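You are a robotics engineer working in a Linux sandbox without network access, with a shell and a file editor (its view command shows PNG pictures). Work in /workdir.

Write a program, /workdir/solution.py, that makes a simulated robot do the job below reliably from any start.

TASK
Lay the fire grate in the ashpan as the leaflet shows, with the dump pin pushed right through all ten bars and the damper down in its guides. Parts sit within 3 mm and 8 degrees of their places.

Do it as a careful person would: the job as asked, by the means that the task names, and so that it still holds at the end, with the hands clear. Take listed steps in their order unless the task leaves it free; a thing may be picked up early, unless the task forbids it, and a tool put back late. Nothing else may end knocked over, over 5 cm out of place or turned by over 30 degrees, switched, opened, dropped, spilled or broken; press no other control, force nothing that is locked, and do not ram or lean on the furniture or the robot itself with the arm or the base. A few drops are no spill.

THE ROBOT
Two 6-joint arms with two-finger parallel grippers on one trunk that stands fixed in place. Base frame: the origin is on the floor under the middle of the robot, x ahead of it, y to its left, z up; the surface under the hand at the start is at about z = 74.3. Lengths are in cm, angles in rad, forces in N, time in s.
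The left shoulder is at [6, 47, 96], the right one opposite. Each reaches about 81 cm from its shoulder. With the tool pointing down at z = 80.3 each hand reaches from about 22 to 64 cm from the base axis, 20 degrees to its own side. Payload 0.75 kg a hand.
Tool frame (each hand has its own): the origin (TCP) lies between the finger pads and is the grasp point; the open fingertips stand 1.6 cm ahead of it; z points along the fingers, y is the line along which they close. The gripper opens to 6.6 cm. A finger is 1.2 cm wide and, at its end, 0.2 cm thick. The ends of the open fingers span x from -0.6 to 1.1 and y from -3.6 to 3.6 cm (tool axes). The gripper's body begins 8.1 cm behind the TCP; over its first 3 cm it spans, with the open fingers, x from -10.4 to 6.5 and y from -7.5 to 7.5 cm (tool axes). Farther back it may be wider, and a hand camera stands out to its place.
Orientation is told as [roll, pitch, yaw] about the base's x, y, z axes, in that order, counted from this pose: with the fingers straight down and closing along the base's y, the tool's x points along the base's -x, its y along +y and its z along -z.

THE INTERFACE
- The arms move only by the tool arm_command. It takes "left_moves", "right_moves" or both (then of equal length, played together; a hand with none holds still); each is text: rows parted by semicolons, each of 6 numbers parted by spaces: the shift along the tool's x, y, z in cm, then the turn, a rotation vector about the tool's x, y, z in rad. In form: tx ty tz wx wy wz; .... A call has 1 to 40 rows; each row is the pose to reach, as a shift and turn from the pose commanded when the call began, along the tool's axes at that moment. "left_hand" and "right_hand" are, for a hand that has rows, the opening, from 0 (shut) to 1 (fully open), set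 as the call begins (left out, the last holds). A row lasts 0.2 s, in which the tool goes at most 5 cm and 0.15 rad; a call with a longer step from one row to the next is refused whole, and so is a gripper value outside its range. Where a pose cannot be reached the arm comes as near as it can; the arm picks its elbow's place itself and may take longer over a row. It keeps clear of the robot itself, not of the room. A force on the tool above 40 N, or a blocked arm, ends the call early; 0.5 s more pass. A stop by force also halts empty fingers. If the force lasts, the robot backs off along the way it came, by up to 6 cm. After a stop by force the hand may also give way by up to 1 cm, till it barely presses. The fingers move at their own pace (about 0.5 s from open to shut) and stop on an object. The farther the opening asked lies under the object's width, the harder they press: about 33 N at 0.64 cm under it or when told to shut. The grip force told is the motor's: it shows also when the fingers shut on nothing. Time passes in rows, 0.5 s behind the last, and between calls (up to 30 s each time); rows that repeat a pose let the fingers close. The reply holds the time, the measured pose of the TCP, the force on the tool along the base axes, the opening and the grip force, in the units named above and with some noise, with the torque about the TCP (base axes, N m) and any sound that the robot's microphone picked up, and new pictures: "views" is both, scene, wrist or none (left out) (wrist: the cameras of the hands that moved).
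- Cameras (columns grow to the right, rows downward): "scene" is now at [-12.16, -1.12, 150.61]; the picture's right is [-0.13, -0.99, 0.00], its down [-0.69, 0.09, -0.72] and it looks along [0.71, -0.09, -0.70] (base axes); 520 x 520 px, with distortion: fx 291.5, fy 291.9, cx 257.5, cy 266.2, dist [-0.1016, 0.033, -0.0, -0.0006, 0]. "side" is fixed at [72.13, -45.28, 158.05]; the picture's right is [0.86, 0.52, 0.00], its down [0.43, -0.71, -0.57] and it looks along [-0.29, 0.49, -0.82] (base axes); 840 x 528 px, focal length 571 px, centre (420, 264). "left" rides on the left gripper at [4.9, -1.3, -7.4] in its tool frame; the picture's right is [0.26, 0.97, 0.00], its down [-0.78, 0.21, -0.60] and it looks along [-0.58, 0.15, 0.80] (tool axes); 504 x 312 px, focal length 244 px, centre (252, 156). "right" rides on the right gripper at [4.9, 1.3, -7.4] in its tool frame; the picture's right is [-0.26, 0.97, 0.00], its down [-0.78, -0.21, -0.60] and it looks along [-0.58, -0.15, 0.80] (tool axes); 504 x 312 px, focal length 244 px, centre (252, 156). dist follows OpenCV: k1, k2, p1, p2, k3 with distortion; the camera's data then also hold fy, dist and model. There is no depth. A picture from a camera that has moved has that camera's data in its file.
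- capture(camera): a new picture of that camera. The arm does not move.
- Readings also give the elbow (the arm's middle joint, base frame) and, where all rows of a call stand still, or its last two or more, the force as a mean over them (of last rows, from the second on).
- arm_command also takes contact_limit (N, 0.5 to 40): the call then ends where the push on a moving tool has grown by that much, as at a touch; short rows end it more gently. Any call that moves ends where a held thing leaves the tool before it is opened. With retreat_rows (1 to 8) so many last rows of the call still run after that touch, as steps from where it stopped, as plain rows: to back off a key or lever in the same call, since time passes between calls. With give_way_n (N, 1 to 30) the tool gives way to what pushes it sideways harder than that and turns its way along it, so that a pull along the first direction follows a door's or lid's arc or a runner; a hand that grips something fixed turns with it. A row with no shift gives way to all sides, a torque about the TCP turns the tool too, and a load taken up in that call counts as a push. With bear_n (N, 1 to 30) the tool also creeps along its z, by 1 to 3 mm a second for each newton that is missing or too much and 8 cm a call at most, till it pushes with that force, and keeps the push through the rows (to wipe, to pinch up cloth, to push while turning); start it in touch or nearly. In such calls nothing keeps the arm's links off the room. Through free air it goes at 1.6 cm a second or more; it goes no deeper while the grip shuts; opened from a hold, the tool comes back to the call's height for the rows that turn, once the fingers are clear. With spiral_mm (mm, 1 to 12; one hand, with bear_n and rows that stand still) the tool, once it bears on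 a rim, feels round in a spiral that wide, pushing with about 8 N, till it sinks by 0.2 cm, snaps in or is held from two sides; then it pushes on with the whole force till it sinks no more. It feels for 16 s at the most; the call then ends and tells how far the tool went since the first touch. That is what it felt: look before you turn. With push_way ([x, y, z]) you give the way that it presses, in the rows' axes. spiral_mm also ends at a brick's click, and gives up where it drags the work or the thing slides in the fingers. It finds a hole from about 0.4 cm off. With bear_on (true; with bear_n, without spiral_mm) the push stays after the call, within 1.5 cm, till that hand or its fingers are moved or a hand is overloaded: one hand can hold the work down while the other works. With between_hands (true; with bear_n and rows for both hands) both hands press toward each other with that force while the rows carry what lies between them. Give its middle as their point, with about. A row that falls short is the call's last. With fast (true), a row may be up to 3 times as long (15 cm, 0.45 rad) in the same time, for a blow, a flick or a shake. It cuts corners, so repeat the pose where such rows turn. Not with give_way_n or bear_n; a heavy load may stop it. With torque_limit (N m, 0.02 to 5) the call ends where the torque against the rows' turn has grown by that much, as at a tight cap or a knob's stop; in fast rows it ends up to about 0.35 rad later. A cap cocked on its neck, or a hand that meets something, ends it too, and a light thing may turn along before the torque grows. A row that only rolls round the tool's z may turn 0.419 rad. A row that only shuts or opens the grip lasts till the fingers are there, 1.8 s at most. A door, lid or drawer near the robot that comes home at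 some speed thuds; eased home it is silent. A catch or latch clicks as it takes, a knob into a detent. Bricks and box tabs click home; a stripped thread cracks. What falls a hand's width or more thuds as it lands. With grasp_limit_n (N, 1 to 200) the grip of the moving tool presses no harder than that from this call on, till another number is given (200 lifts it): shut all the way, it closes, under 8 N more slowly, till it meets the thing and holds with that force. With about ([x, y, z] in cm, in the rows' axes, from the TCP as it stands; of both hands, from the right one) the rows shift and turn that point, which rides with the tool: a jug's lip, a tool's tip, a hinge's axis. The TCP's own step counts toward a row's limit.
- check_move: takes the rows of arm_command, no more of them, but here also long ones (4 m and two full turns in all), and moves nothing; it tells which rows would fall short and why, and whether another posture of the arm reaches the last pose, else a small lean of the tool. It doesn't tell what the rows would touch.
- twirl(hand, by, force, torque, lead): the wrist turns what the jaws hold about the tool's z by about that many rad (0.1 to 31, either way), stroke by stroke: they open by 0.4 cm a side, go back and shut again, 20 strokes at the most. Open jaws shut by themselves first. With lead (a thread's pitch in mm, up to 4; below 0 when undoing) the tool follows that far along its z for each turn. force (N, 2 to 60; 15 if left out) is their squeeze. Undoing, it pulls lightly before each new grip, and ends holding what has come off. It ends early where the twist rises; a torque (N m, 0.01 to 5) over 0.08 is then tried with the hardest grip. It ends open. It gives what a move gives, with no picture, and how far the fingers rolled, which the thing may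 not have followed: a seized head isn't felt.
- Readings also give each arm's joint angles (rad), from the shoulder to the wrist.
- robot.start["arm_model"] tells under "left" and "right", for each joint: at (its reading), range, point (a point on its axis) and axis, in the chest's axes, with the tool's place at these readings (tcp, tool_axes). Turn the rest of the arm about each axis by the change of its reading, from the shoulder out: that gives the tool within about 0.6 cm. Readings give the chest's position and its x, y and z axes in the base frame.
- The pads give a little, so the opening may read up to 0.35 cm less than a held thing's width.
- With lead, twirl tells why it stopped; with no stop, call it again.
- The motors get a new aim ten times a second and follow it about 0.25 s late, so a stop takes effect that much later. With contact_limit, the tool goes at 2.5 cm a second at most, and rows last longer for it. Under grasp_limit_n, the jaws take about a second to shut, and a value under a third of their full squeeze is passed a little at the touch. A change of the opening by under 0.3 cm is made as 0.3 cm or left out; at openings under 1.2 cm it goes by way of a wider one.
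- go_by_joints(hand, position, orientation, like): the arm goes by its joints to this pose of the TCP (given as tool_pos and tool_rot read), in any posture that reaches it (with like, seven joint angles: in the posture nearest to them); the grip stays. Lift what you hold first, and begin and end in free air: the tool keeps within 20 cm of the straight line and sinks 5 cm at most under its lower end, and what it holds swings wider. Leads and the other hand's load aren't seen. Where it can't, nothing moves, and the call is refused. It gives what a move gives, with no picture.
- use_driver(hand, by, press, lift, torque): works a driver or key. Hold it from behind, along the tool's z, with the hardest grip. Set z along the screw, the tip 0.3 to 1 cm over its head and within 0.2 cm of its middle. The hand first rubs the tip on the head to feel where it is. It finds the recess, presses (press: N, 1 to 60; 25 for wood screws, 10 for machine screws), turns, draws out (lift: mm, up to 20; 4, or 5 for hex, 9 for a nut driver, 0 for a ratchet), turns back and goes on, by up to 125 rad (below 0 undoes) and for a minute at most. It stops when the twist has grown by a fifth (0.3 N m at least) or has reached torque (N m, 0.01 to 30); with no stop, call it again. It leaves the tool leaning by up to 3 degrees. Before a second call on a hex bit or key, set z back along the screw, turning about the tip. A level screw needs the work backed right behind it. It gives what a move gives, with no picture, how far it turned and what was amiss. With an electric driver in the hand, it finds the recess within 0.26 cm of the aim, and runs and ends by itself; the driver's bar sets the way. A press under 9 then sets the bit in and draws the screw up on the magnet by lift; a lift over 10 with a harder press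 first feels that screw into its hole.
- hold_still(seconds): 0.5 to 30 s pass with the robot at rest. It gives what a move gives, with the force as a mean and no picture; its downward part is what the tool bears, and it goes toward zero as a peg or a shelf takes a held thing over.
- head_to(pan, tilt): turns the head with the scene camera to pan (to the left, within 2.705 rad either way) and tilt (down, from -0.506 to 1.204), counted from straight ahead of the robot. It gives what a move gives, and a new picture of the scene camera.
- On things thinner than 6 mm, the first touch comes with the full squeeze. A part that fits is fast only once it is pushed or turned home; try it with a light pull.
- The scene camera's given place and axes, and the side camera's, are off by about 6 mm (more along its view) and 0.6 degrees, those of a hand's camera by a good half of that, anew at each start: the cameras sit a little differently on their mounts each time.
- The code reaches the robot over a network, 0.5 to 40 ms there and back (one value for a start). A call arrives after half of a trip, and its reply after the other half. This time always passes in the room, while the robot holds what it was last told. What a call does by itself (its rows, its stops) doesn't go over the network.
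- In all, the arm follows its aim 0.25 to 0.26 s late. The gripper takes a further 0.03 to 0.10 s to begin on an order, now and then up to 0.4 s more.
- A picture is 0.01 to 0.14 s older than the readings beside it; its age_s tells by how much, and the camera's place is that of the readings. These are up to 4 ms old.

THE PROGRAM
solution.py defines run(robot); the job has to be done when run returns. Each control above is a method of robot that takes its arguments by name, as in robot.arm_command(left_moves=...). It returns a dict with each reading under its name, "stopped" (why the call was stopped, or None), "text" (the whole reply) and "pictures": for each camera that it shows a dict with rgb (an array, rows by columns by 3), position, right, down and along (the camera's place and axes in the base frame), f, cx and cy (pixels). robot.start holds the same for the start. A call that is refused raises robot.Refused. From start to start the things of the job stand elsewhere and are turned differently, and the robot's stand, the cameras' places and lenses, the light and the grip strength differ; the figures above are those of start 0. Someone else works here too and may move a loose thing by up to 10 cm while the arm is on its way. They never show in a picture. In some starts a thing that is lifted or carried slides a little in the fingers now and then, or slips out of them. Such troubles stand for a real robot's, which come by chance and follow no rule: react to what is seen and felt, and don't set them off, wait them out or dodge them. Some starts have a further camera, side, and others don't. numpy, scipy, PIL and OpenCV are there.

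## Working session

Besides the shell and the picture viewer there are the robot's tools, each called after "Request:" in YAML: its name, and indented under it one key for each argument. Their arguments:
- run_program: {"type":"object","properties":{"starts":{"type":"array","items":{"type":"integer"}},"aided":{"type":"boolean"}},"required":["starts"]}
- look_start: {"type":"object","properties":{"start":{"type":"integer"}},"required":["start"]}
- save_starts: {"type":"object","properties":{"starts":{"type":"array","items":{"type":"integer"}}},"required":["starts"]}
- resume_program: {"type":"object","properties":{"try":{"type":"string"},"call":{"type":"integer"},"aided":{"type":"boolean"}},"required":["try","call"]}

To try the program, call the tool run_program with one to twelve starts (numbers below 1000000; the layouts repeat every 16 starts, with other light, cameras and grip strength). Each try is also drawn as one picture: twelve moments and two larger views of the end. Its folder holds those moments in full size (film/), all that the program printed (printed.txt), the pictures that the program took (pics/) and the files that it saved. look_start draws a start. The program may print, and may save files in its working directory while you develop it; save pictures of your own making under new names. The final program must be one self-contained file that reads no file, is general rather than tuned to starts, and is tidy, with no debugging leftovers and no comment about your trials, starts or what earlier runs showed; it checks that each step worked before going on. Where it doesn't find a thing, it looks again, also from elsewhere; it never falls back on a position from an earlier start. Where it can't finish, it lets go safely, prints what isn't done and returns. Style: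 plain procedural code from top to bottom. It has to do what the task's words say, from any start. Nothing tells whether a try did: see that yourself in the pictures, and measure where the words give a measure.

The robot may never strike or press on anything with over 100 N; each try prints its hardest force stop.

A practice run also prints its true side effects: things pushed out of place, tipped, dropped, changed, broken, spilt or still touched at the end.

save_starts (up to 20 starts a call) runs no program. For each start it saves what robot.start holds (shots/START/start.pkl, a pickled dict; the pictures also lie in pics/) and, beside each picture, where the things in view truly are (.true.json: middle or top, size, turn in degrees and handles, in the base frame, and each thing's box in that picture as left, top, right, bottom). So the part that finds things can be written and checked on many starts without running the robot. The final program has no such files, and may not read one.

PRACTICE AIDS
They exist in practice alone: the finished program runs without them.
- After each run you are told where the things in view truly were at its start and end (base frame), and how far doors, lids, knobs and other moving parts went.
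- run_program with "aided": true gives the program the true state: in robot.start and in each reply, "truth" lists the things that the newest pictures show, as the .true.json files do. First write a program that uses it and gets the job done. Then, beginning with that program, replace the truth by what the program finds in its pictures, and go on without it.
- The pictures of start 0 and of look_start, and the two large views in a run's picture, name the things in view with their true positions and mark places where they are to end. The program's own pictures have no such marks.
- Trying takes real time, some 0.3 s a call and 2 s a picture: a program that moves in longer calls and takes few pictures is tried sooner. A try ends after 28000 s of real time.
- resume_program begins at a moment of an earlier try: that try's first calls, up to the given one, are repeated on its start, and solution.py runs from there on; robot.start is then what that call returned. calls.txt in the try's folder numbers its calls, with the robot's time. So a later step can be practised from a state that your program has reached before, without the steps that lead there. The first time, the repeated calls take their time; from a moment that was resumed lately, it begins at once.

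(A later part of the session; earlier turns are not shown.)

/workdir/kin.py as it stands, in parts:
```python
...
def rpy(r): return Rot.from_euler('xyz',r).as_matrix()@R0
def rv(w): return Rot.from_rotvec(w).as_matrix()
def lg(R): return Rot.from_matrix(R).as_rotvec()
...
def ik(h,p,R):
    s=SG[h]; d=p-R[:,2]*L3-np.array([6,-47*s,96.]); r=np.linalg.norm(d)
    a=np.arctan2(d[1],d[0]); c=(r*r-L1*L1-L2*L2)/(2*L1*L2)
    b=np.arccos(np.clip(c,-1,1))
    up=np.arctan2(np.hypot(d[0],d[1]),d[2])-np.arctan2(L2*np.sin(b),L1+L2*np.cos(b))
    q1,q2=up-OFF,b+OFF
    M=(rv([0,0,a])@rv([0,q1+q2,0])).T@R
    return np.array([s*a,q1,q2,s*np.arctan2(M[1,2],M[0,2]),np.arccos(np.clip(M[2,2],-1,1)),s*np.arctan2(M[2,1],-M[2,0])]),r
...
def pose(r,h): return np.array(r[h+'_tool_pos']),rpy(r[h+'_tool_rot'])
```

View /workdir/tmp/a.png

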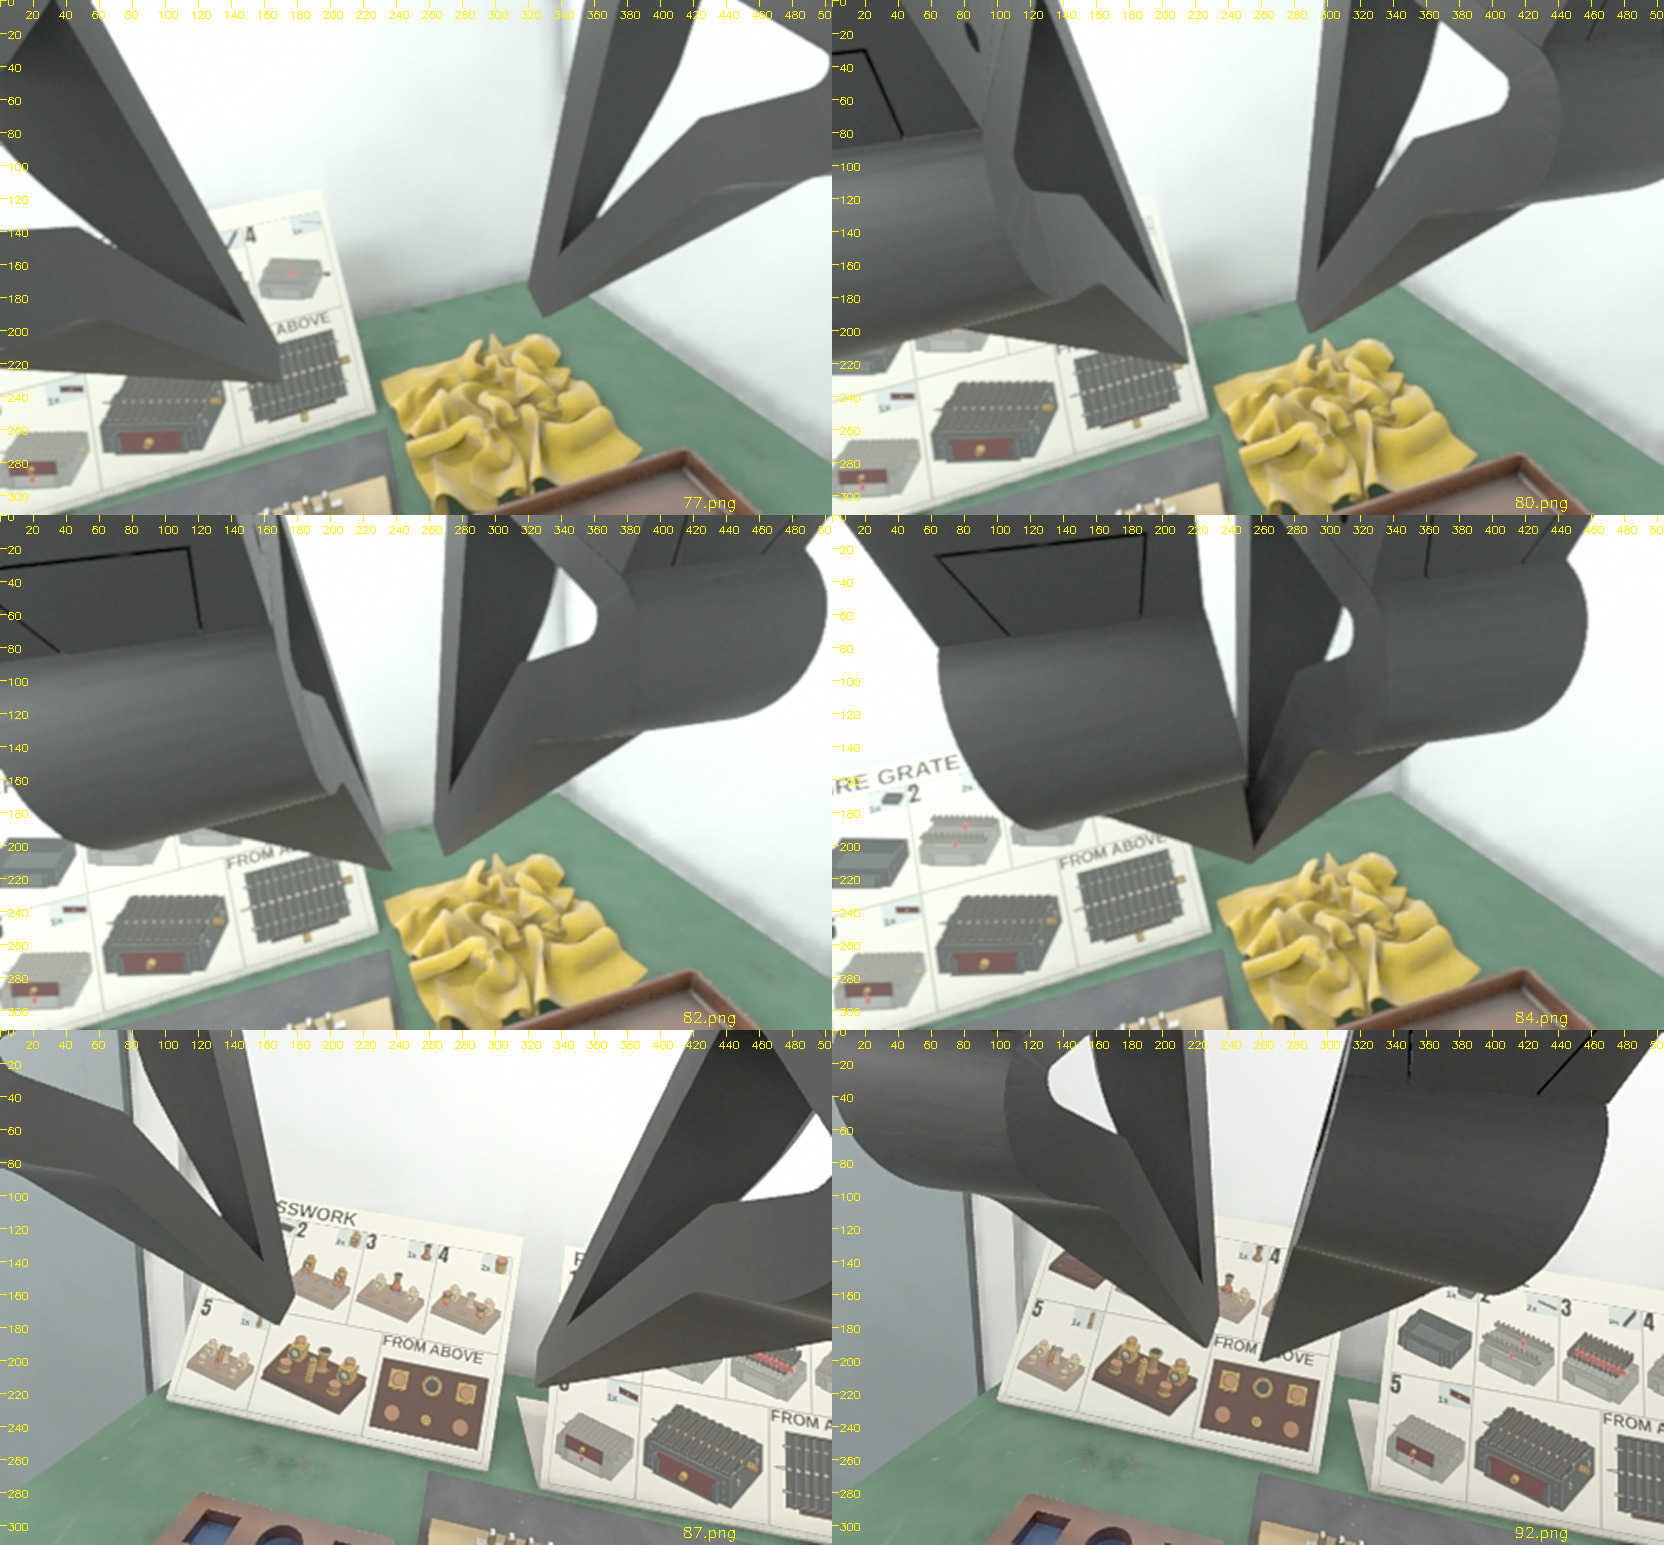

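```bash
cd /workdir; python3 - <<'E'
import pickle
from kin import *
from scipy.optimize import least_squares
np.set_printoptions(precision=3,suppress=True,linewidth=200)
L=pickle.load(open('runs/004_start13/log.pkl','rb'))
for i in (77,80,87,92):
    r=L[i]['r'];h=L[i]['h'];p,R=pose(r,h);c=r['pictures'][h]
    Rc=R.T@np.array([c['right'],c['down'],c['along']]).T; t=R.T@(c['position']-p)
    print(h,t,Rc.T.ravel())
    if i==77: Rr,tr=Rc,t
O={77:6.6,80:3.0,82:1.28,84:0}
P={'A':{(77,-1):(329,192),(80,-1):(289,202),(82,-1):(266,207),(84,-1):(252,211),(77,1):(169,232),(80,1):(215,220),(82,1):(236,215)},
'B':{(77,-1):(320,171),(80,-1):(282,181),(82,-1):(260,186),(77,1):(169,211)},
'D':{(77,-1):(432,112),(80,-1):(345,130),(82,-1):(300,143),(77,1):(55,193),(80,1):(163,171),(82,1):(207,163)},
'E':{(80,-1):(422,123),(82,-1):(385,133),(84,-1):(358,137),(80,1):(70,198),(82,1):(125,189),(84,1):(158,182)},
'V':{(77,-1):(338,155),(80,-1):(293,165),(82,-1):(269,170),(77,1):(149,196),(80,1):(202,184)},
'K':{(77,-1):(425,72),(80,-1):(351,84),(82,-1):(317,90),(77,1):(48,137),(80,1):(150,117),(82,1):(194,110)},
'F1':{(84,-1):(415,130),(82,-1):(455,120),(84,1):(120,190),(82,1):(55,202)},
'F2':{(84,-1):(445,25),(82,-1):(488,20),(84,1):(65,80)},
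'F3':{(84,-1):(330,38),(82,-1):(380,36),(84,1):(226,60),(82,1):(166,68),(80,1):(90,77)},
}
def res(x,ret=False):
    out=[];dt=x[:3]
    for k,(n,o) in enumerate(P.items()):
        X=x[3+3*k:6+3*k]
        for (i,s),uv in o.items():
            Y=np.array([X[0],s*(X[1]+O[i]/2),X[2]]); c=Rr.T@(Y-tr-dt)
            out+=list(np.array([503-(252+243.9*c[0]/c[2]),311-(156+243.9*c[1]/c[2])])-uv)
    out+=[100*(x[3]+x[6]),100*(x[5]-1.6)]
    return np.array(out)
x0=np.r_[0,0,0,np.tile([1,0,0],len(P))].astype(float)
s=least_squares(res,x0,loss='soft_l1'); print(s.x[:3]); 
for k,n in enumerate(P): print(n,s.x[3+3*k:6+3*k])
print(np.round(res(s.x)))
E
```

```text
right [ 4.802  1.355 -7.461] [-0.256  0.967  0.001 -0.776 -0.205 -0.597 -0.577 -0.153  0.802]
right [ 4.8    1.344 -7.413] [-0.256  0.967 -0.    -0.776 -0.205 -0.597 -0.577 -0.153  0.802]
left [ 4.858 -1.249 -7.34 ] [ 0.257  0.966 -0.    -0.775  0.206 -0.597 -0.577  0.154  0.802]
left [ 4.867 -1.255 -7.337] [ 0.256  0.967  0.001 -0.776  0.206 -0.597 -0.577  0.152  0.803]
[-0.562 -0.291  0.023]
A [ 0.41  -0.013  1.6  ]
B [-0.41  -0.088  1.284]
D [ 1.442  0.522 -3.63 ]
E [ 1.47   2.166 -3.385]
V [-0.134  0.097 -0.266]
K [ 0.646  0.556 -4.228]
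F1 [ 2.256  2.383 -4.486]
F2 [ 1.621  2.416 -5.826]
F3 [ 1.633  0.682 -5.82 ]
[-0. -0. -1.  0.  1.  0. -0.  0. -2.  0. -0.  0.  1. -0.  0.  1. -2.  0.  0.  0. -3. -3. -1.  3. 13. -0. 21. -5.  2.  0. -1.  0.  1. -2. -2.  1.  2. -1.  3.  0.  4.  1. -1. -1.  0. -1. -0. -1. -1.
 -0. -0. -0. -2.  1.  0.  1. -1. -2. -0. -1. -4. -0. -6.  1. -1.  2.  2.  1.  6. -4. -1. -1. -0.  1. 14.  0.  3. -0. -2. -1.  0.  1.  2.  5. -3.  0. -0. -2.  4. -2. -1.  1. -0.  0.]
```

```bash
mkdir -p /workdir/src; cd /workdir; cat > src/a_math.py <<'E'
import cv2
import numpy as np
from scipy.spatial import ConvexHull
from scipy.spatial.transform import Rotation

# ---------------------------------------------------------------- poses (4 x 4, cm and rad)

X, Y, Z = np.eye(3)


def turn(vector):
    return cv2.Rodrigues(np.array(vector, float))[0]


def turn_of(matrix):
    return Rotation.from_matrix(matrix).as_rotvec()


def pose(place=(0, 0, 0), axes=np.eye(3)):
    result = np.eye(4)
    result[:3, :3], result[:3, 3] = axes, place
    return result


def inverse(a):
    return pose(-a[:3, :3].T @ a[:3, 3], a[:3, :3].T)


def apply(a, points):
    return np.asarray(points, float) @ a[:3, :3].T + a[:3, 3]


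def nudged(a, step):
    """The pose shifted, and turned about its own origin, along the outer axes."""
    return pose(a[:3, 3] + step[:3], turn(step[3:]) @ a[:3, :3])


def between(a, b):
    """The step that nudges pose a to pose b."""
    return np.r_[b[:3, 3] - a[:3, 3], turn_of(b[:3, :3] @ a[:3, :3].T)]


def shifted(a, x=0.0, y=0.0, z=0.0):
    return pose((x, y, z)) @ a


def unit(v):
    return v / np.maximum(np.linalg.norm(v, axis=-1, keepdims=True), 1e-9)


E
cat > devmodel.py <<'E'
import numpy as np
exec(open('/workdir/src/a_math.py').read())
MAT=['board','holder','pan','bar','bearer','pin','brass','red','finger','mat','none']
def solid(points, stuff):
    points = np.array(points, float)
    hull = ConvexHull(points)
    corners = points[hull.vertices]
    planes = hull.equations[np.unique(hull.equations.round(3) + 0.0, axis=0, return_index=True)[1]]
    on = np.abs(corners @ planes[:, :3].T + planes[:, 3]) < 2e-3
    edges = [(corners[i], corners[j], *planes[on[i] & on[j], :3][:2])
             for i in range(len(corners)) for j in range(i) if (on[i] & on[j]).sum() >= 2]
    return dict(corners=corners, planes=planes, edges=np.array(edges), stuff=MAT.index(stuff))
def box(xs,ys,zs,stuff): return solid([(x,y,z) for x in xs for y in ys for z in zs],stuff)
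def plate_yz(xs,outline,stuff): return solid([(x,y,z) for x in xs for y,z in outline],stuff)
def plate_xz(ys,outline,stuff): return solid([(x,y,z) for y in ys for x,z in outline],stuff)
def rod(axis,rings,stuff,centre=(0,0,0),n=10):
    a=np.arange(n)*2*np.pi/n; u,v=np.roll(axis,1),np.roll(axis,2)
    return solid([np.array(centre)+axis*s+r*(np.cos(t)*u+np.sin(t)*v) for s,r in rings for t in a],stuff)
D=dict(px=6.7,py=9.0,pt=0.4,pte=0.4,ph=6.0,pf=0.3,earw=1.5,earh=7.0,earc=0.3,sx=4.0,sw=0.35,sz=3.6,sm=0.55,smz=0.5,oy=5.2,oz=3.6,g0=6.1,g1=6.7,gh=3.8,l0=5.3,lh=3.4,lx=7.2,
 bl=8.5,bc=0.25,bcz=0.7,t0=1.2,t1=2.4,pitch=1.62,tw=0.33,tt=0.12,tc=0.45,ty=0.0,
 rb=0.3,rc=0.6,rcz=1.0,
 hx=3.9,hl=0.5,hi=0.42,ho=1.0,hh=0.8, Hy=5.5,Hl=0.8,Hi=0.35,Ho=0.9,Hh=1.2, dy=3.5,dl=0.8,di=0.22,do=0.75,dh=1.4, ny0=6.2,ny1=19.6,nl=0.6,ni=0.3,no=0.9,nh=2.0,nb=1.45,
 dt=0.15,dc=0.3,kz=2.2,kr=0.75,k0=0.75,k1=2.25,ks=0.35,pr=0.25,pk=0.8,pkl=1.8,pc=1.2)
def shapes(d):
    g=type('g',(),d); S={}
    b=[box((-16,16),(-27,27),(-1.2,0),'board')]
    for s in (-1,1):
        for k in range(5):
            for e in (-1,1):
                for f in (-1,1):
                    y=s*(12.8+2.9*k); b.append(box((e*g.hx-g.hl,e*g.hx+g.hl),(y+f*g.hi,y+f*g.ho),(0,g.hh),'holder'))
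        for e in (-1,1):
            y=s*13.5+e*g.Hy; b.append(box((12.5-g.Ho,12.5-g.Hi),(y-g.Hl,y+g.Hl),(0,g.Hh),'holder')); b.append(box((12.5+g.Ho,12.5+g.Hi),(y-g.Hl,y+g.Hl),(0,g.Hh),'holder'))
            y=-15+e*g.dy; b.append(box((-12.6+s*g.di,-12.6+s*g.do),(y-g.dl,y+g.dl),(0,g.dh),'holder'))
    for y in (g.ny0,g.ny1):
        b.append(box((-12.6-g.ni,-12.6+g.ni),(y-g.nl,y+g.nl),(0,g.nb),'holder'))
        for s in (-1,1): b.append(box((-12.6+s*g.ni,-12.6+s*g.no),(y-g.nl,y+g.nl),(0,g.nh),'holder'))
    S['board']=b
    xi,yi=g.px-g.pt,g.py-g.pte
    p=[box((-g.px,g.px),(-g.py,g.py),(0,g.pf),'pan'),box((xi,g.px),(-yi,yi),(g.pf,g.ph),'pan'),box((-xi,-g.px),(-yi,yi),(g.oz,g.ph),'pan'),box((-7.5,-g.px),(-g.g0,g.g0),(0,g.pf),'pan')]
    for s in (-1,1):
        ys=(s*yi,s*g.py)
        p+=[box((-xi,-g.px),(s*g.oy,s*yi),(g.pf,g.oz),'pan'),box((-g.px,g.px),ys,(g.pf,g.sz),'pan'),
            plate_xz(ys,[(e*x,z) for e in(-1,1) for x,z in((g.sx-g.sw,g.sz),(g.sx-g.sw,g.ph-g.smz),(g.sx-g.sm,g.ph))],'pan'),
            plate_xz(ys,[(e*x,z) for e in(-1,1) for x,z in((g.earw,g.ph),(g.earw,g.earh-g.earc),(g.earw-g.earc,g.earh))],'pan'),
            box((-7.5,-g.px),(s*g.g0,s*g.g1),(0,g.gh),'pan'),box((-7.5,-g.lx),(s*g.l0,s*g.g0),(g.pf,g.lh),'pan')]
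        p+=[plate_xz(ys,[(e*x,z) for x,z in((g.sx+g.sw,g.sz),(g.sx+g.sw,g.ph-g.smz),(g.sx+g.sm,g.ph),(g.px,g.ph),(g.px,g.sz))],'pan') for e in(-1,1)]
    S['pan']=p
    xs=(-.3,.3)
    S['bearer']=[plate_yz(xs,[(e*y,z) for e in(-1,1) for y,z in((g.bl-g.bc,0),(g.bl,g.bcz),(g.bl,g.t0))],'bearer'),box(xs,(-9.5,9.5),(g.t0,g.t1),'bearer')]+\
       [plate_yz(xs,[(k*g.pitch+e*y,z) for e in(-1,1) for y,z in((g.tw,g.t1),(g.tw,3.8-g.tc),(g.tt,3.8))],'bearer') for k in range(-5,6)]
    w=lambda z:g.rb+(0.45-g.rb)*z/2.4
    S['bar']=[solid([(e*x,f*w(z),z) for e in(-1,1) for f in(-1,1) for x,z in((6.2-g.rc,0),(6.2,g.rcz),(6.2,2.4))],'bar')]
    S['damper']=[plate_yz((-g.dt,g.dt),[(e*y,z) for e in(-1,1) for y,z in((6-g.dc,0),(6,g.dc),(6,4.4))],'red'),rod(X,[(-g.k0,g.kr),(-g.k1,g.kr)],'brass',(0,0,g.kz)),rod(X,[(-g.dt,g.ks),(-g.k0,g.ks)],'brass',(0,0,g.kz))]
    S['pin']=[rod(Y,[(0,g.pk),(g.pkl,g.pk)],'brass'),rod(Y,[(g.pkl,g.pr),(21.8-g.pc,g.pr),(21.8,0.05)],'pin')]
    return S
def finger(s,o):
    F=[[(.6,0,1.6),(-.6,0,1.6),(.6,.2,1.6),(-.6,.2,1.6),(1.7,0,-3.6),(1.7,2.4,-3.6),(.6,0,-4.2),(.6,2.4,-4.2)],
       [(-.6,0,1.6),(-.6,.2,1.6),(0,0,1.6),(-2.2,0,-6),(-2.2,2.4,-6),(-1,0,-6),(-1,2.4,-6)],
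       [(x,y,z) for y in(0.3,2.8) for x,z in((1.5,-3.2),(2.5,-4.4),(2.5,-5.4),(1.7,-6.2),(0.5,-8),(-2,-8),(.5,-4))]]
    return [solid([(x,s*(y+o/2),z) for x,y,z in f],'finger') for f in F]
E
cat > devfit.py <<'E'
from devmodel import *
COL=np.array([[(235,205,140),(150,125,80)],[(140,105,75),(95,70,48)],[(150,168,172),(85,98,98)],[(125,122,118),(75,72,68)],[(235,235,230),(140,125,85)],[(235,235,230),(210,205,195)],[(235,190,70),(200,155,45)],[(190,45,40),(115,20,20)],[(60,62,62),(60,62,62)],[(95,98,104),(95,98,104)],[(150,150,150),(150,150,150)]],float)
def body(solids):
    n=max(len(s['planes']) for s in solids); m=max(len(s['corners']) for s in solids)
    pad=lambda a,k:np.vstack([a,np.repeat(a[:1],k-len(a),0)])
    return dict(planes=np.array([pad(s['planes'],n) for s in solids]),corners=np.array([pad(s['corners'],m) for s in solids]),edges=np.vstack([s['edges'] for s in solids]),stuff=np.array([s['stuff'] for s in solids]))
def project(cam,P): return cam['c']+cam['f']*P[...,:2]/np.maximum(P[...,2:],1e-3)
def cast(cam,items,uv):
    """items: list of (shape, pose in camera). nearest hit: depth, item, stuff, normal (camera)"""
    rays=np.c_[(uv-cam['c'])/cam['f'],np.ones(len(uv))]
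    depth=np.full(len(uv),1e3); who=np.full(len(uv),-1); stuff=np.full(len(uv),len(MAT)-1); normal=np.zeros((len(uv),3))
    for k,(shape,T) in enumerate(items):
        C=apply(T,shape['corners']); px=project(cam,C); lo,hi=px.min(1),px.max(1)
        near=C[...,2].min(1)<0.3; lo[near],hi[near]=-1e4,1e4; hi[C[...,2].max(1)<0.3]=-1e5
        s=np.nonzero((hi>-9).all(1)&(lo<np.array(cam['size'])+9).all(1))[0]
        r,j=np.nonzero((uv[:,None,0]>lo[s,0])&(uv[:,None,0]<hi[s,0])&(uv[:,None,1]>lo[s,1])&(uv[:,None,1]<hi[s,1])); j=s[j]
        if not len(r): continue
        N=shape['planes'][...,:3]@T[:3,:3].T; d=shape['planes'][...,3]-N@T[:3,3]
        slope=np.einsum('ijk,ik->ij',N[j],rays[r]); t=-d[j]/np.where(np.abs(slope)<1e-9,1e-9,slope)
        tin=np.where(slope<0,t,-1e9); face=tin.argmax(1); tin=tin.max(1); tout=np.where(slope>=0,t,1e9).min(1)
        hit=np.nonzero((tin<tout)&(tin>0.3)&(tin<depth[r]))[0]; hit=hit[np.argsort(-tin[hit])]
        depth[r[hit]],who[r[hit]],stuff[r[hit]],normal[r[hit]]=tin[hit],k,shape['stuff'][j[hit]],N[j[hit],face[hit]]
    return depth,who,stuff,normal
def colour(stuff,up):
    w=np.clip(up,0,1)[:,None]**1.5
    return COL[stuff,0]*w+COL[stuff,1]*(1-w)
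def samples(cam,items,use,up,step=5.):
    out=[]
    for k in use:
        shape,T=items[k]; E=shape['edges']; A,B=apply(T,E[:,0]),apply(T,E[:,1])
        front=np.einsum('ijk,ik->ij',E[:,2:]@T[:3,:3].T,A).min(1)<0
        e=np.nonzero(front&(np.maximum(A[:,2],B[:,2])>2))[0]; A,B=A[e],B[e]
        dz=np.where(np.abs(B[:,2]-A[:,2])<1e-6,1e-6,B[:,2]-A[:,2]); cut=(2-A[:,2])/dz
        a=np.where(A[:,2]<2,cut,0); b=np.where(B[:,2]<2,cut,1)
        A2,B2=A+(B-A)*a[:,None],A+(B-A)*b[:,None]
        pa,pb=project(cam,A2),project(cam,B2); ln=np.linalg.norm(pb-pa,axis=1)
        n=np.where(ln>3.0,np.clip(np.round(ln/step),1,600),0).astype(int); i=np.repeat(np.arange(len(n)),n)
        s=(np.arange(len(i))-np.repeat(np.cumsum(n)-n,n)+.5)/n[i]
        uv=pa[i]+(pb-pa)[i]*s[:,None]; t=s*A2[i,2]/(s*A2[i,2]+(1-s)*B2[i,2]); t=a[i]+(b-a)[i]*t
        ok=((uv>2)&(uv<np.array(cam['size'])-3)).all(1); i,t,uv=i[ok],t[ok],uv[ok]
        out.append((np.full(len(i),k),e[i],t,E[e[i],0]+(E[e[i],1]-E[e[i],0])*t[:,None],uv,unit(pb-pa)[i]@[[0,1],[-1,0.]],A[i,2]+(B-A)[i,2]*t))
    k,e,t,P,uv,n,z=[np.concatenate(x) for x in zip(*out)]
    N=len(k); offs=(-0.05,0.05,-1.2,1.2)
    depth,who,stuff,nor=cast(cam,items,np.vstack([uv+n*o for o in offs]))
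    depth,who,stuff=depth.reshape(4,N),who.reshape(4,N),stuff.reshape(4,N)
    col=colour(stuff.ravel(),nor@up).reshape(4,N,3)
    diff=(col[3]-col[2])/(col[3]+col[2]).mean(1,keepdims=True)*2; d0=(col[1]-col[0])/(col[1]+col[0]).mean(1,keepdims=True)*2
    fing=(stuff==MAT.index('finger'))&(who!=k)
    smooth=np.isin(stuff[0],(5,6))&(stuff[0]==stuff[1])
    ok=(depth[:2].min(0)>z-0.08)&(np.linalg.norm(diff,axis=1)>0.2)&((diff*d0).sum(1)>0.03)&~fing.any(0)&~smooth&(stuff[2:]!=len(MAT)-1).all(0)
    return dict(k=k[ok],e=e[ok],t=t[ok],P=P[ok],uv=uv[ok],n=n[ok],z=z[ok],d=unit(diff[ok]))
def camera(pic):
    rgb=pic['rgb'].astype(np.float32); cam=dict(f=pic['f'],c=np.array([pic['cx'],pic['cy']])-.5,size=rgb.shape[1::-1],rgb=rgb)
    cam['pose']=pose(pic['position'],Rotation.from_matrix(np.array([pic['right'],pic['down'],pic['along']]).T).as_matrix())
    cam['grad']={}
    for s in (0.7,1.5,3.0):
        b=cv2.GaussianBlur(rgb,(0,0),s); lum=cv2.GaussianBlur(rgb.mean(2),(0,0),s+2)[...,None]+15
        cam['grad'][s]=np.dstack([cv2.Sobel(b,-1,1,0,ksize=3)/lum,cv2.Sobel(b,-1,0,1,ksize=3)/lum])*(np.hypot(s,1)*2.5/8)
    return cam
def jac(cam,Pc,origin,Rw):
    """d pixel / d(shift, turn about origin), the step being along axes Rw (camera <- step axes)"""
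    x,y,z=Pc.T; o=np.zeros_like(z)
    Jp=cam['f']*np.array([[1/z,o,-x/z**2],[o,1/z,-y/z**2]]).transpose(2,0,1)
    return np.concatenate([Jp@Rw,np.cross((Pc-origin)[:,None],Jp)@Rw],2)
RNG=np.random.default_rng(0)
def search(cam,S,J,cov,rounds=((3.0,1500),(3.0,700),(1.5,700),(1.5,500),(1.5,400))):
    sel=RNG.permutation(len(J))[:350]; uv,J=S['uv'][sel],J[sel]; w=(S['n'][sel][:,:,None]*S['d'][sel][:,None]).reshape(-1,6).astype(np.float32)
    Lc=np.linalg.cholesky(cov); JL=(J@Lc).astype(np.float32); W,H=cam['size']
    Z=RNG.normal(size=(rounds[0][1],len(cov))); Z[0]=0
    for i,(s,m) in enumerate(rounds):
        p=uv+np.einsum('ijk,mk->mij',JL,Z.astype(np.float32),optimize=True); g=cv2.remap(cam['grad'][s][...,:3].copy(),p.astype(np.float32),None,cv2.INTER_LINEAR),cv2.remap(cam['grad'][s][...,3:].copy(),p.astype(np.float32),None,cv2.INTER_LINEAR)
        r=np.einsum('mij,ij->mi',g[0],w[:,:3])+np.einsum('mij,ij->mi',g[1],w[:,3:])
        sc=(r/(np.abs(r)+0.3)).mean(1)-0.002*(Z**2).sum(1)
        best=np.argsort(-sc)[:20]; top=sc[best[0]]
        if i+1==len(rounds): return Lc@Z[best[0]],top
        Hn=np.einsum('ijk,ijl->kl',JL,JL)/len(JL)/(s*(1.2 if i<3 else 0.6))**2*len(cov)/3+np.eye(len(cov))*6
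        m=rounds[i+1][1]; par=best[(RNG.random(m)**2*20).astype(int)]
        Z=np.vstack([Z[best],Z[par]+RNG.normal(size=(m,len(cov)))@np.linalg.inv(np.linalg.cholesky(Hn))])
def measure(cam,uv,n,d,reach):
    t=np.arange(-reach-1,reach+1.01,0.5); p=(uv[:,None]+n[:,None]*t[:,None]).astype(np.float32); G=cam['grad'][0.7]
    gx,gy=cv2.remap(G[...,:3].copy(),p,None,cv2.INTER_CUBIC),cv2.remap(G[...,3:].copy(),p,None,cv2.INTER_CUBIC)
    r=np.einsum('itc,ic->it',gx*n[:,None,:1]+gy*n[:,None,1:],d)
    peak=(r[:,1:-1]>=r[:,:-2])&(r[:,1:-1]>r[:,2:])&(r[:,1:-1]>0.08)
    sc=np.where(peak,r[:,1:-1]/(r[:,1:-1]+0.3)*np.exp(-.5*(t[1:-1]/reach)**2),0); j=sc.argmax(1)+1; i=np.arange(len(j))
    a,b,c=r[i,j-1],r[i,j],r[i,j+1]
    return t[j]+0.25*(a-c)/np.minimum(a-2*b+c,-1e-6)*(sc.max(1)>0),np.where(sc.max(1)>0,b/(np.abs(b)+0.3),0)
def overlay(cam,S,off=None,w=None,s=2):
    im=cv2.resize((255*(cam['rgb'][...,::-1]/255)**.7).astype(np.uint8),None,fx=s,fy=s,interpolation=cv2.INTER_CUBIC)
    for i,p in enumerate(S['uv']):
        c=(0,255,0) if off is None or (w[i]>0 and abs(off[i])<1) else (0,0,255)
        cv2.circle(im,tuple(int(round(16*x)) for x in (p+.5)*s-.5),16,c,-1,cv2.LINE_AA,4)
    return im[::-1,::-1].copy() if cam['size']==(504,312) else im
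E
cat > dev1.py <<'E'
from devfit import *
import pickle,time,sys,kin
np.set_printoptions(precision=3,suppress=True,linewidth=200)
L=pickle.load(open('runs/004_start13/log.pkl','rb'))
K=pose((46,0,75.5))
def world(d,pan=np.eye(4),dam=pose((-12.6,-15,0))):
    B={k:body(v) for k,v in shapes(d).items()}
    it=[(B['board'],np.eye(4)),(B['pan'],pan),(B['damper'],dam),(B['pin'],pose((-12.6,2.6,1.7)))]
    it+=[(B['bearer'],pose((12.5,s*13.5,0))) for s in(-1,1)]+[(B['bar'],pose((0,s*(12.8+2.9*k),0))) for s in(-1,1) for k in range(5)]
    it.append((body([box((-17.5,22),(-28,28),(-1.5,-1.21),'mat')]),np.eye(4)))
    return it
FB=body(finger(1,6.6)+finger(-1,6.6))
def mount(h):
    s=1 if h=='right' else -1
    return pose((4.85,1.3*s,-7.4),Rotation.from_matrix(np.array([[-.256*s,.967,0],[-.776,-.205*s,-.597],[-.577,-.153*s,.802]]).T).as_matrix())
def look(cam,Tc,W,h,use=None):
    Ti=inverse(Tc); items=[(b,Ti@T) for b,T in W]+[(FB,inverse(mount(h)))]
    S=samples(cam,items,use or range(len(W)-1),Ti[:3,2]); 
    S['Pc']=np.einsum('ijk,ik->ij',np.array([T[:3,:3] for b,T in items])[S['k']],S['P'])+np.array([T[:3,3] for b,T in items])[S['k']]
    return S
def fitcam(cam,Tc,W,h,coarse=True,use=None):
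    if coarse:
        for sc in (1,0.3):
            S=look(cam,Tc,W,h,use); J=-jac(cam,S['Pc'],np.zeros(3),Tc[:3,:3].T)
            st,top=search(cam,S,J,np.diag([.6]*3+[.035]*3)**2*sc**2); Tc=nudged(Tc,st)
    for reach in (4,3,2,2):
        S=look(cam,Tc,W,h,use); J=np.einsum('ij,ijk->ik',S['n'],-jac(cam,S['Pc'],np.zeros(3),Tc[:3,:3].T))
        off,w=measure(cam,S['uv'],S['n'],S['d'],reach); st=np.zeros(6)
        for _ in range(5):
            ww=w/(1+((off-J@st)/(reach/4))**2); st=np.linalg.solve(J.T@(J*ww[:,None])+np.diag([1]*3+[300]*3),J.T@(ww*off))
        Tc=nudged(Tc,st)
    return Tc,S,off-J@st,w
if __name__=='__main__':
    W=world(D); T=[]
    for i in map(int,sys.argv[1:]):
        h=L[i]['h']; t0=time.time(); cam=camera(L[i]['r']['pictures'][h]); T0=inverse(K)@cam['pose']
        Tc,S,off,w=fitcam(cam,T0,W,h); print(i,between(T0,Tc),len(w),np.mean((w>0)&(abs(off)<1)),time.time()-t0)
        T.append(overlay(cam,S,off,w,1.65))
    cv2.imwrite('tmp/a.png',np.vstack([np.hstack(T[i:i+2]) for i in range(0,len(T),2)]))
E
python3 dev1.py 3 6 23 27 40 62
```

```text
3 [-0.027 -0.38   0.307  0.009  0.023  0.009] 837 0.6523297491039427 0.32765841484069824
6 [ 0.079 -0.263  0.054  0.004  0.018  0.007] 845 0.5100591715976331 0.29581451416015625
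23 [ 0.25  -0.255  0.289  0.01   0.007  0.002] 504 0.6031746031746031 0.21025800704956055
27 [ 0.557  0.632  0.908 -0.005 -0.005  0.013] 743 0.3310901749663526 0.2744300365447998
40 [-0.912 -0.289  0.023 -0.011 -0.018 -0.065] 911 0.5916575192096597 0.2585790157318115
62 [-0.12   0.429  0.014 -0.003 -0.05  -0.045] 799 0.7096370463078848 0.30324745178222656
```

View /workdir/tmp/a.png

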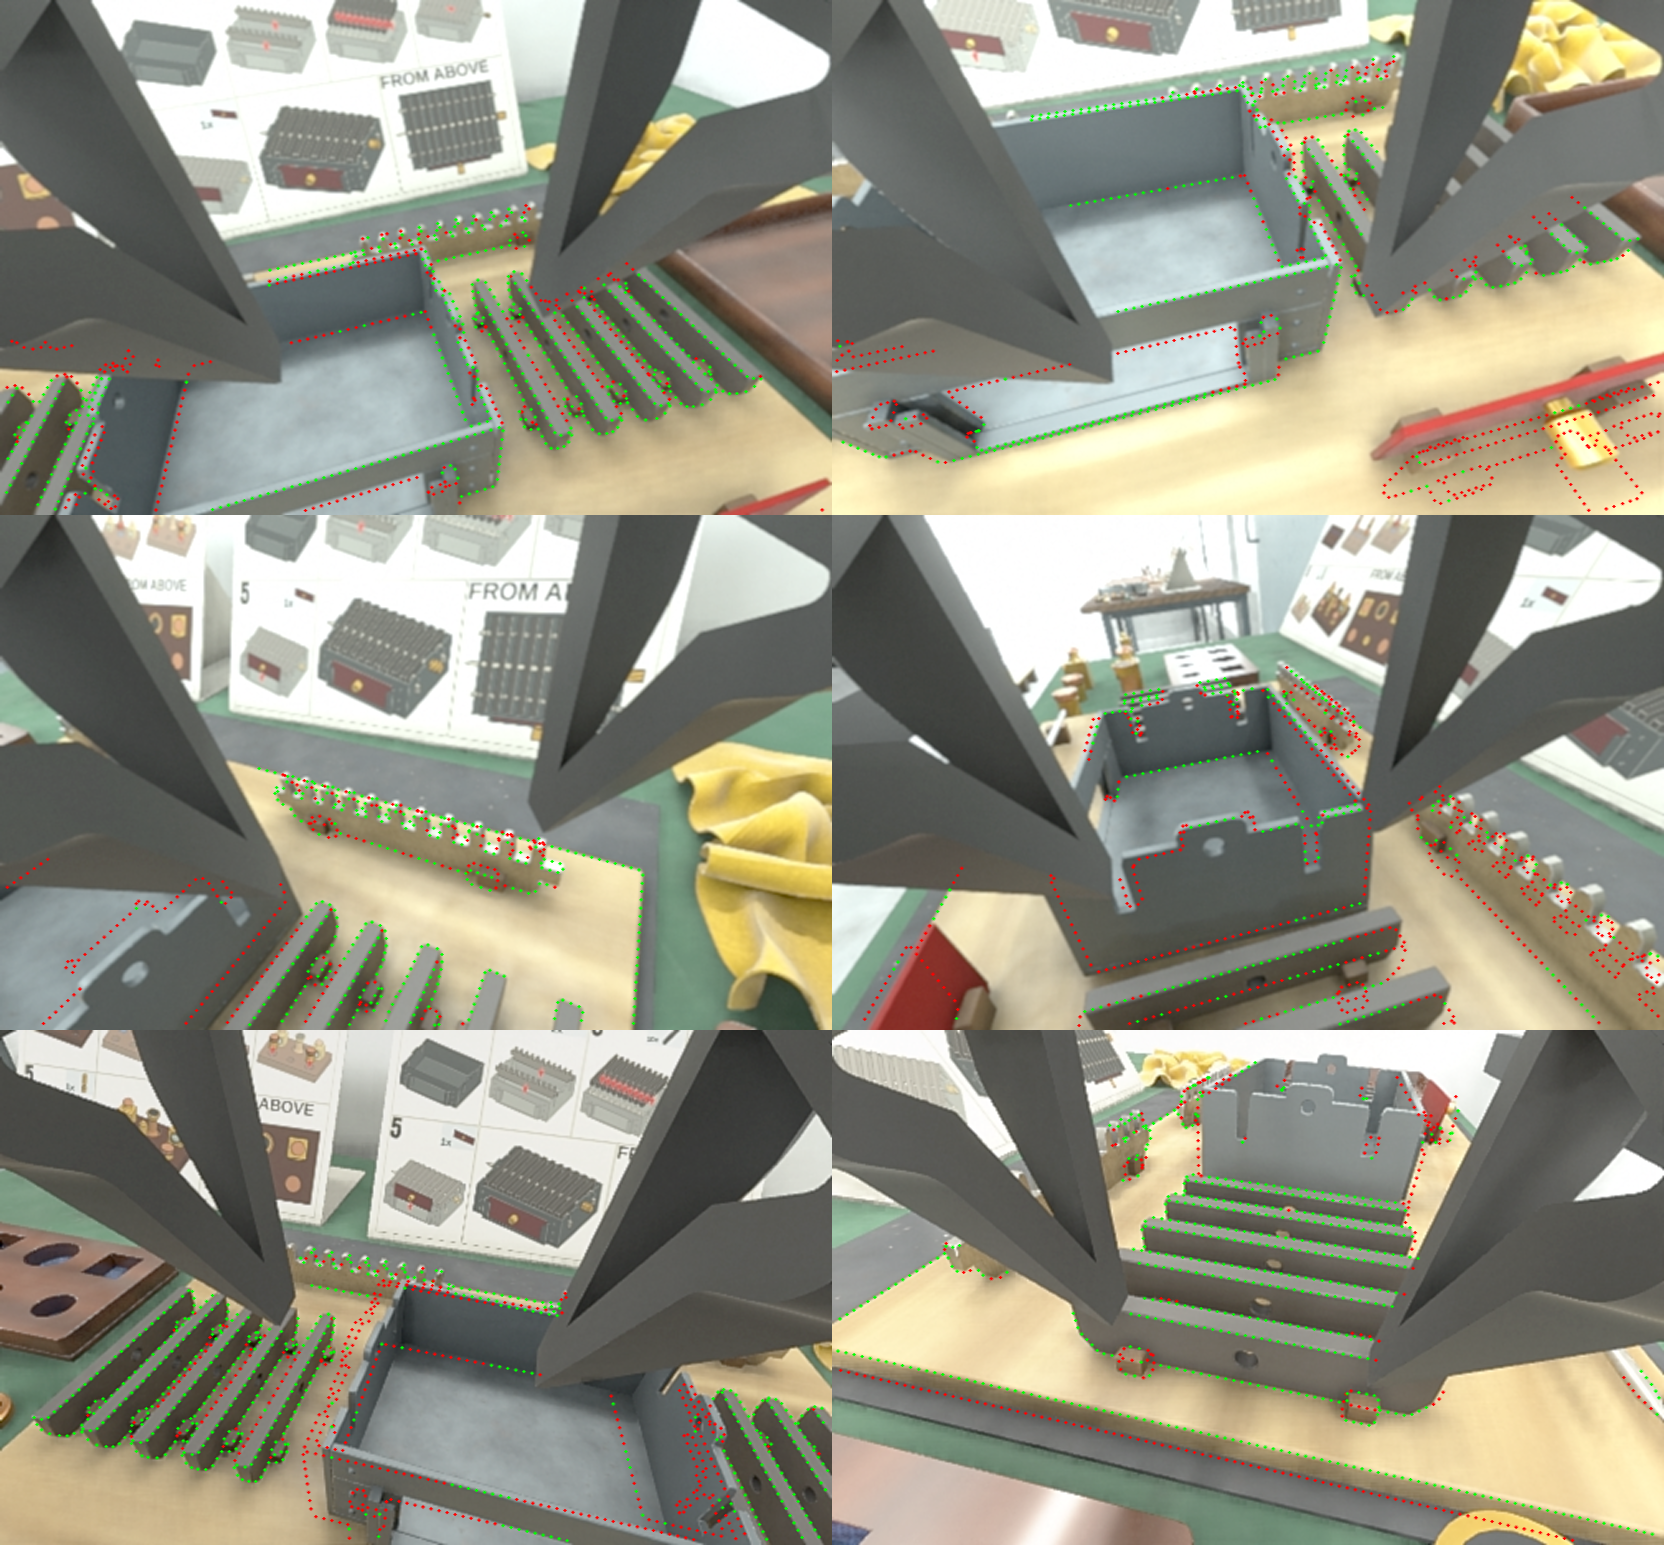

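```bash
cd /workdir; cat > prog3.py <<'E'
import pickle
LOG=[]
def run(robot):
    cmd={h:list(pose(robot.start,h)) for h in('left','right')}
    LOG.append(dict(r=robot.start))
    pin=[t for t in robot.start['truth'] if t['name']=='dump pin'][0]['centre']; K=np.array([pin[0]+12.6,pin[1]-13.5,0])
    def move(h,p,R,views='none',hold=0,tag='',**kw):
        p=np.array(p,float)
        p0,Rc=cmd[h]; d=Rc.T@(p-p0); w=lg(Rc.T@R)
        n=max(1,int(np.ceil(max(np.linalg.norm(d)/3,np.linalg.norm(w)/0.12))))
        if max(ik(h,p0+(p-p0)*t,Rc@rv(w*t))[1] for t in np.linspace(0,1,10))>60.0: return
        rows=[np.r_[d,w]*(i+1)/n for i in range(n)]+[np.r_[d,w]]*hold
        r=robot.arm_command(**{h+'_moves':';'.join(' '.join('%.5f'%v for v in x) for x in rows)},views=views,**kw)
        cmd[h]=[p,R]
        LOG.append(dict(h=h,p=p,R=R,r=r,tag=tag))
        if r['stopped'] or [k for k in r if 'reach' in k]: print(len(LOG)-1,h,p,r['stopped'],[v for k,v in r.items() if 'reach' in k])
        return r
    def Rt(yaw,pitch=0,roll=0): return rv([0,0,yaw])@rpy([roll,-pitch,0])
    move('left',[26,42,102],Rt(0)); move('right',[26,-42,102],Rt(0))
    LOG.append(dict(r=robot.head_to(pan=0,tilt=0.9),tag='scene'))
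    for h,s in (('right',-1),('left',1)):
        for p,e in [((-18,24,100),(0,0)),((-14,14,96),(0,0)),((-20,11,90),(0,0)),((-15,22,88),(-1.3*s,0.0)),((-6,27,88),(-0.8*s,0)),((-8,20,87),(0,0.2)),((2,15,88),(0,0.4)),((-8,4,90),(0,0.4)),((0,16,90),(-1.5*s,0.2))]:
            move(h,K+[p[0],p[1]*s,p[2]],Rt(*e),'wrist')
        move(h,[26,42*s,102],Rt(0))
    if abs(K[1])<1 and LOG[0]['r']['left_tool_pos'][0]<27:
        move('right',[32,-6,100],Rt(1.57,0.9),right_hand=0.3)
        for p,e in [([32,8,99],(-1.57,0.9)),([32,9,106],(-1.57,0.5)),([24,7,98],(-0.7,0.9)),([23,4,100],(-0.4,0.7))]: move('left',p,Rt(*e),'wrist',tag='fing')
        move('left',[32,9,99],Rt(-1.57,0.9))
        for e in [(0.8,0),(0.0,0),(-0.8,0),(0.8,0),(1.57,0.0)]:
            move('right',[32,-6,96],Rt(*e)); LOG.append(dict(h='left',r=robot.capture(camera='left'),tag='fing2'))
    pickle.dump(LOG,open('log.pkl','wb'))
E
cat kin.py prog3.py > solution.py
```

```text
(no output)
```

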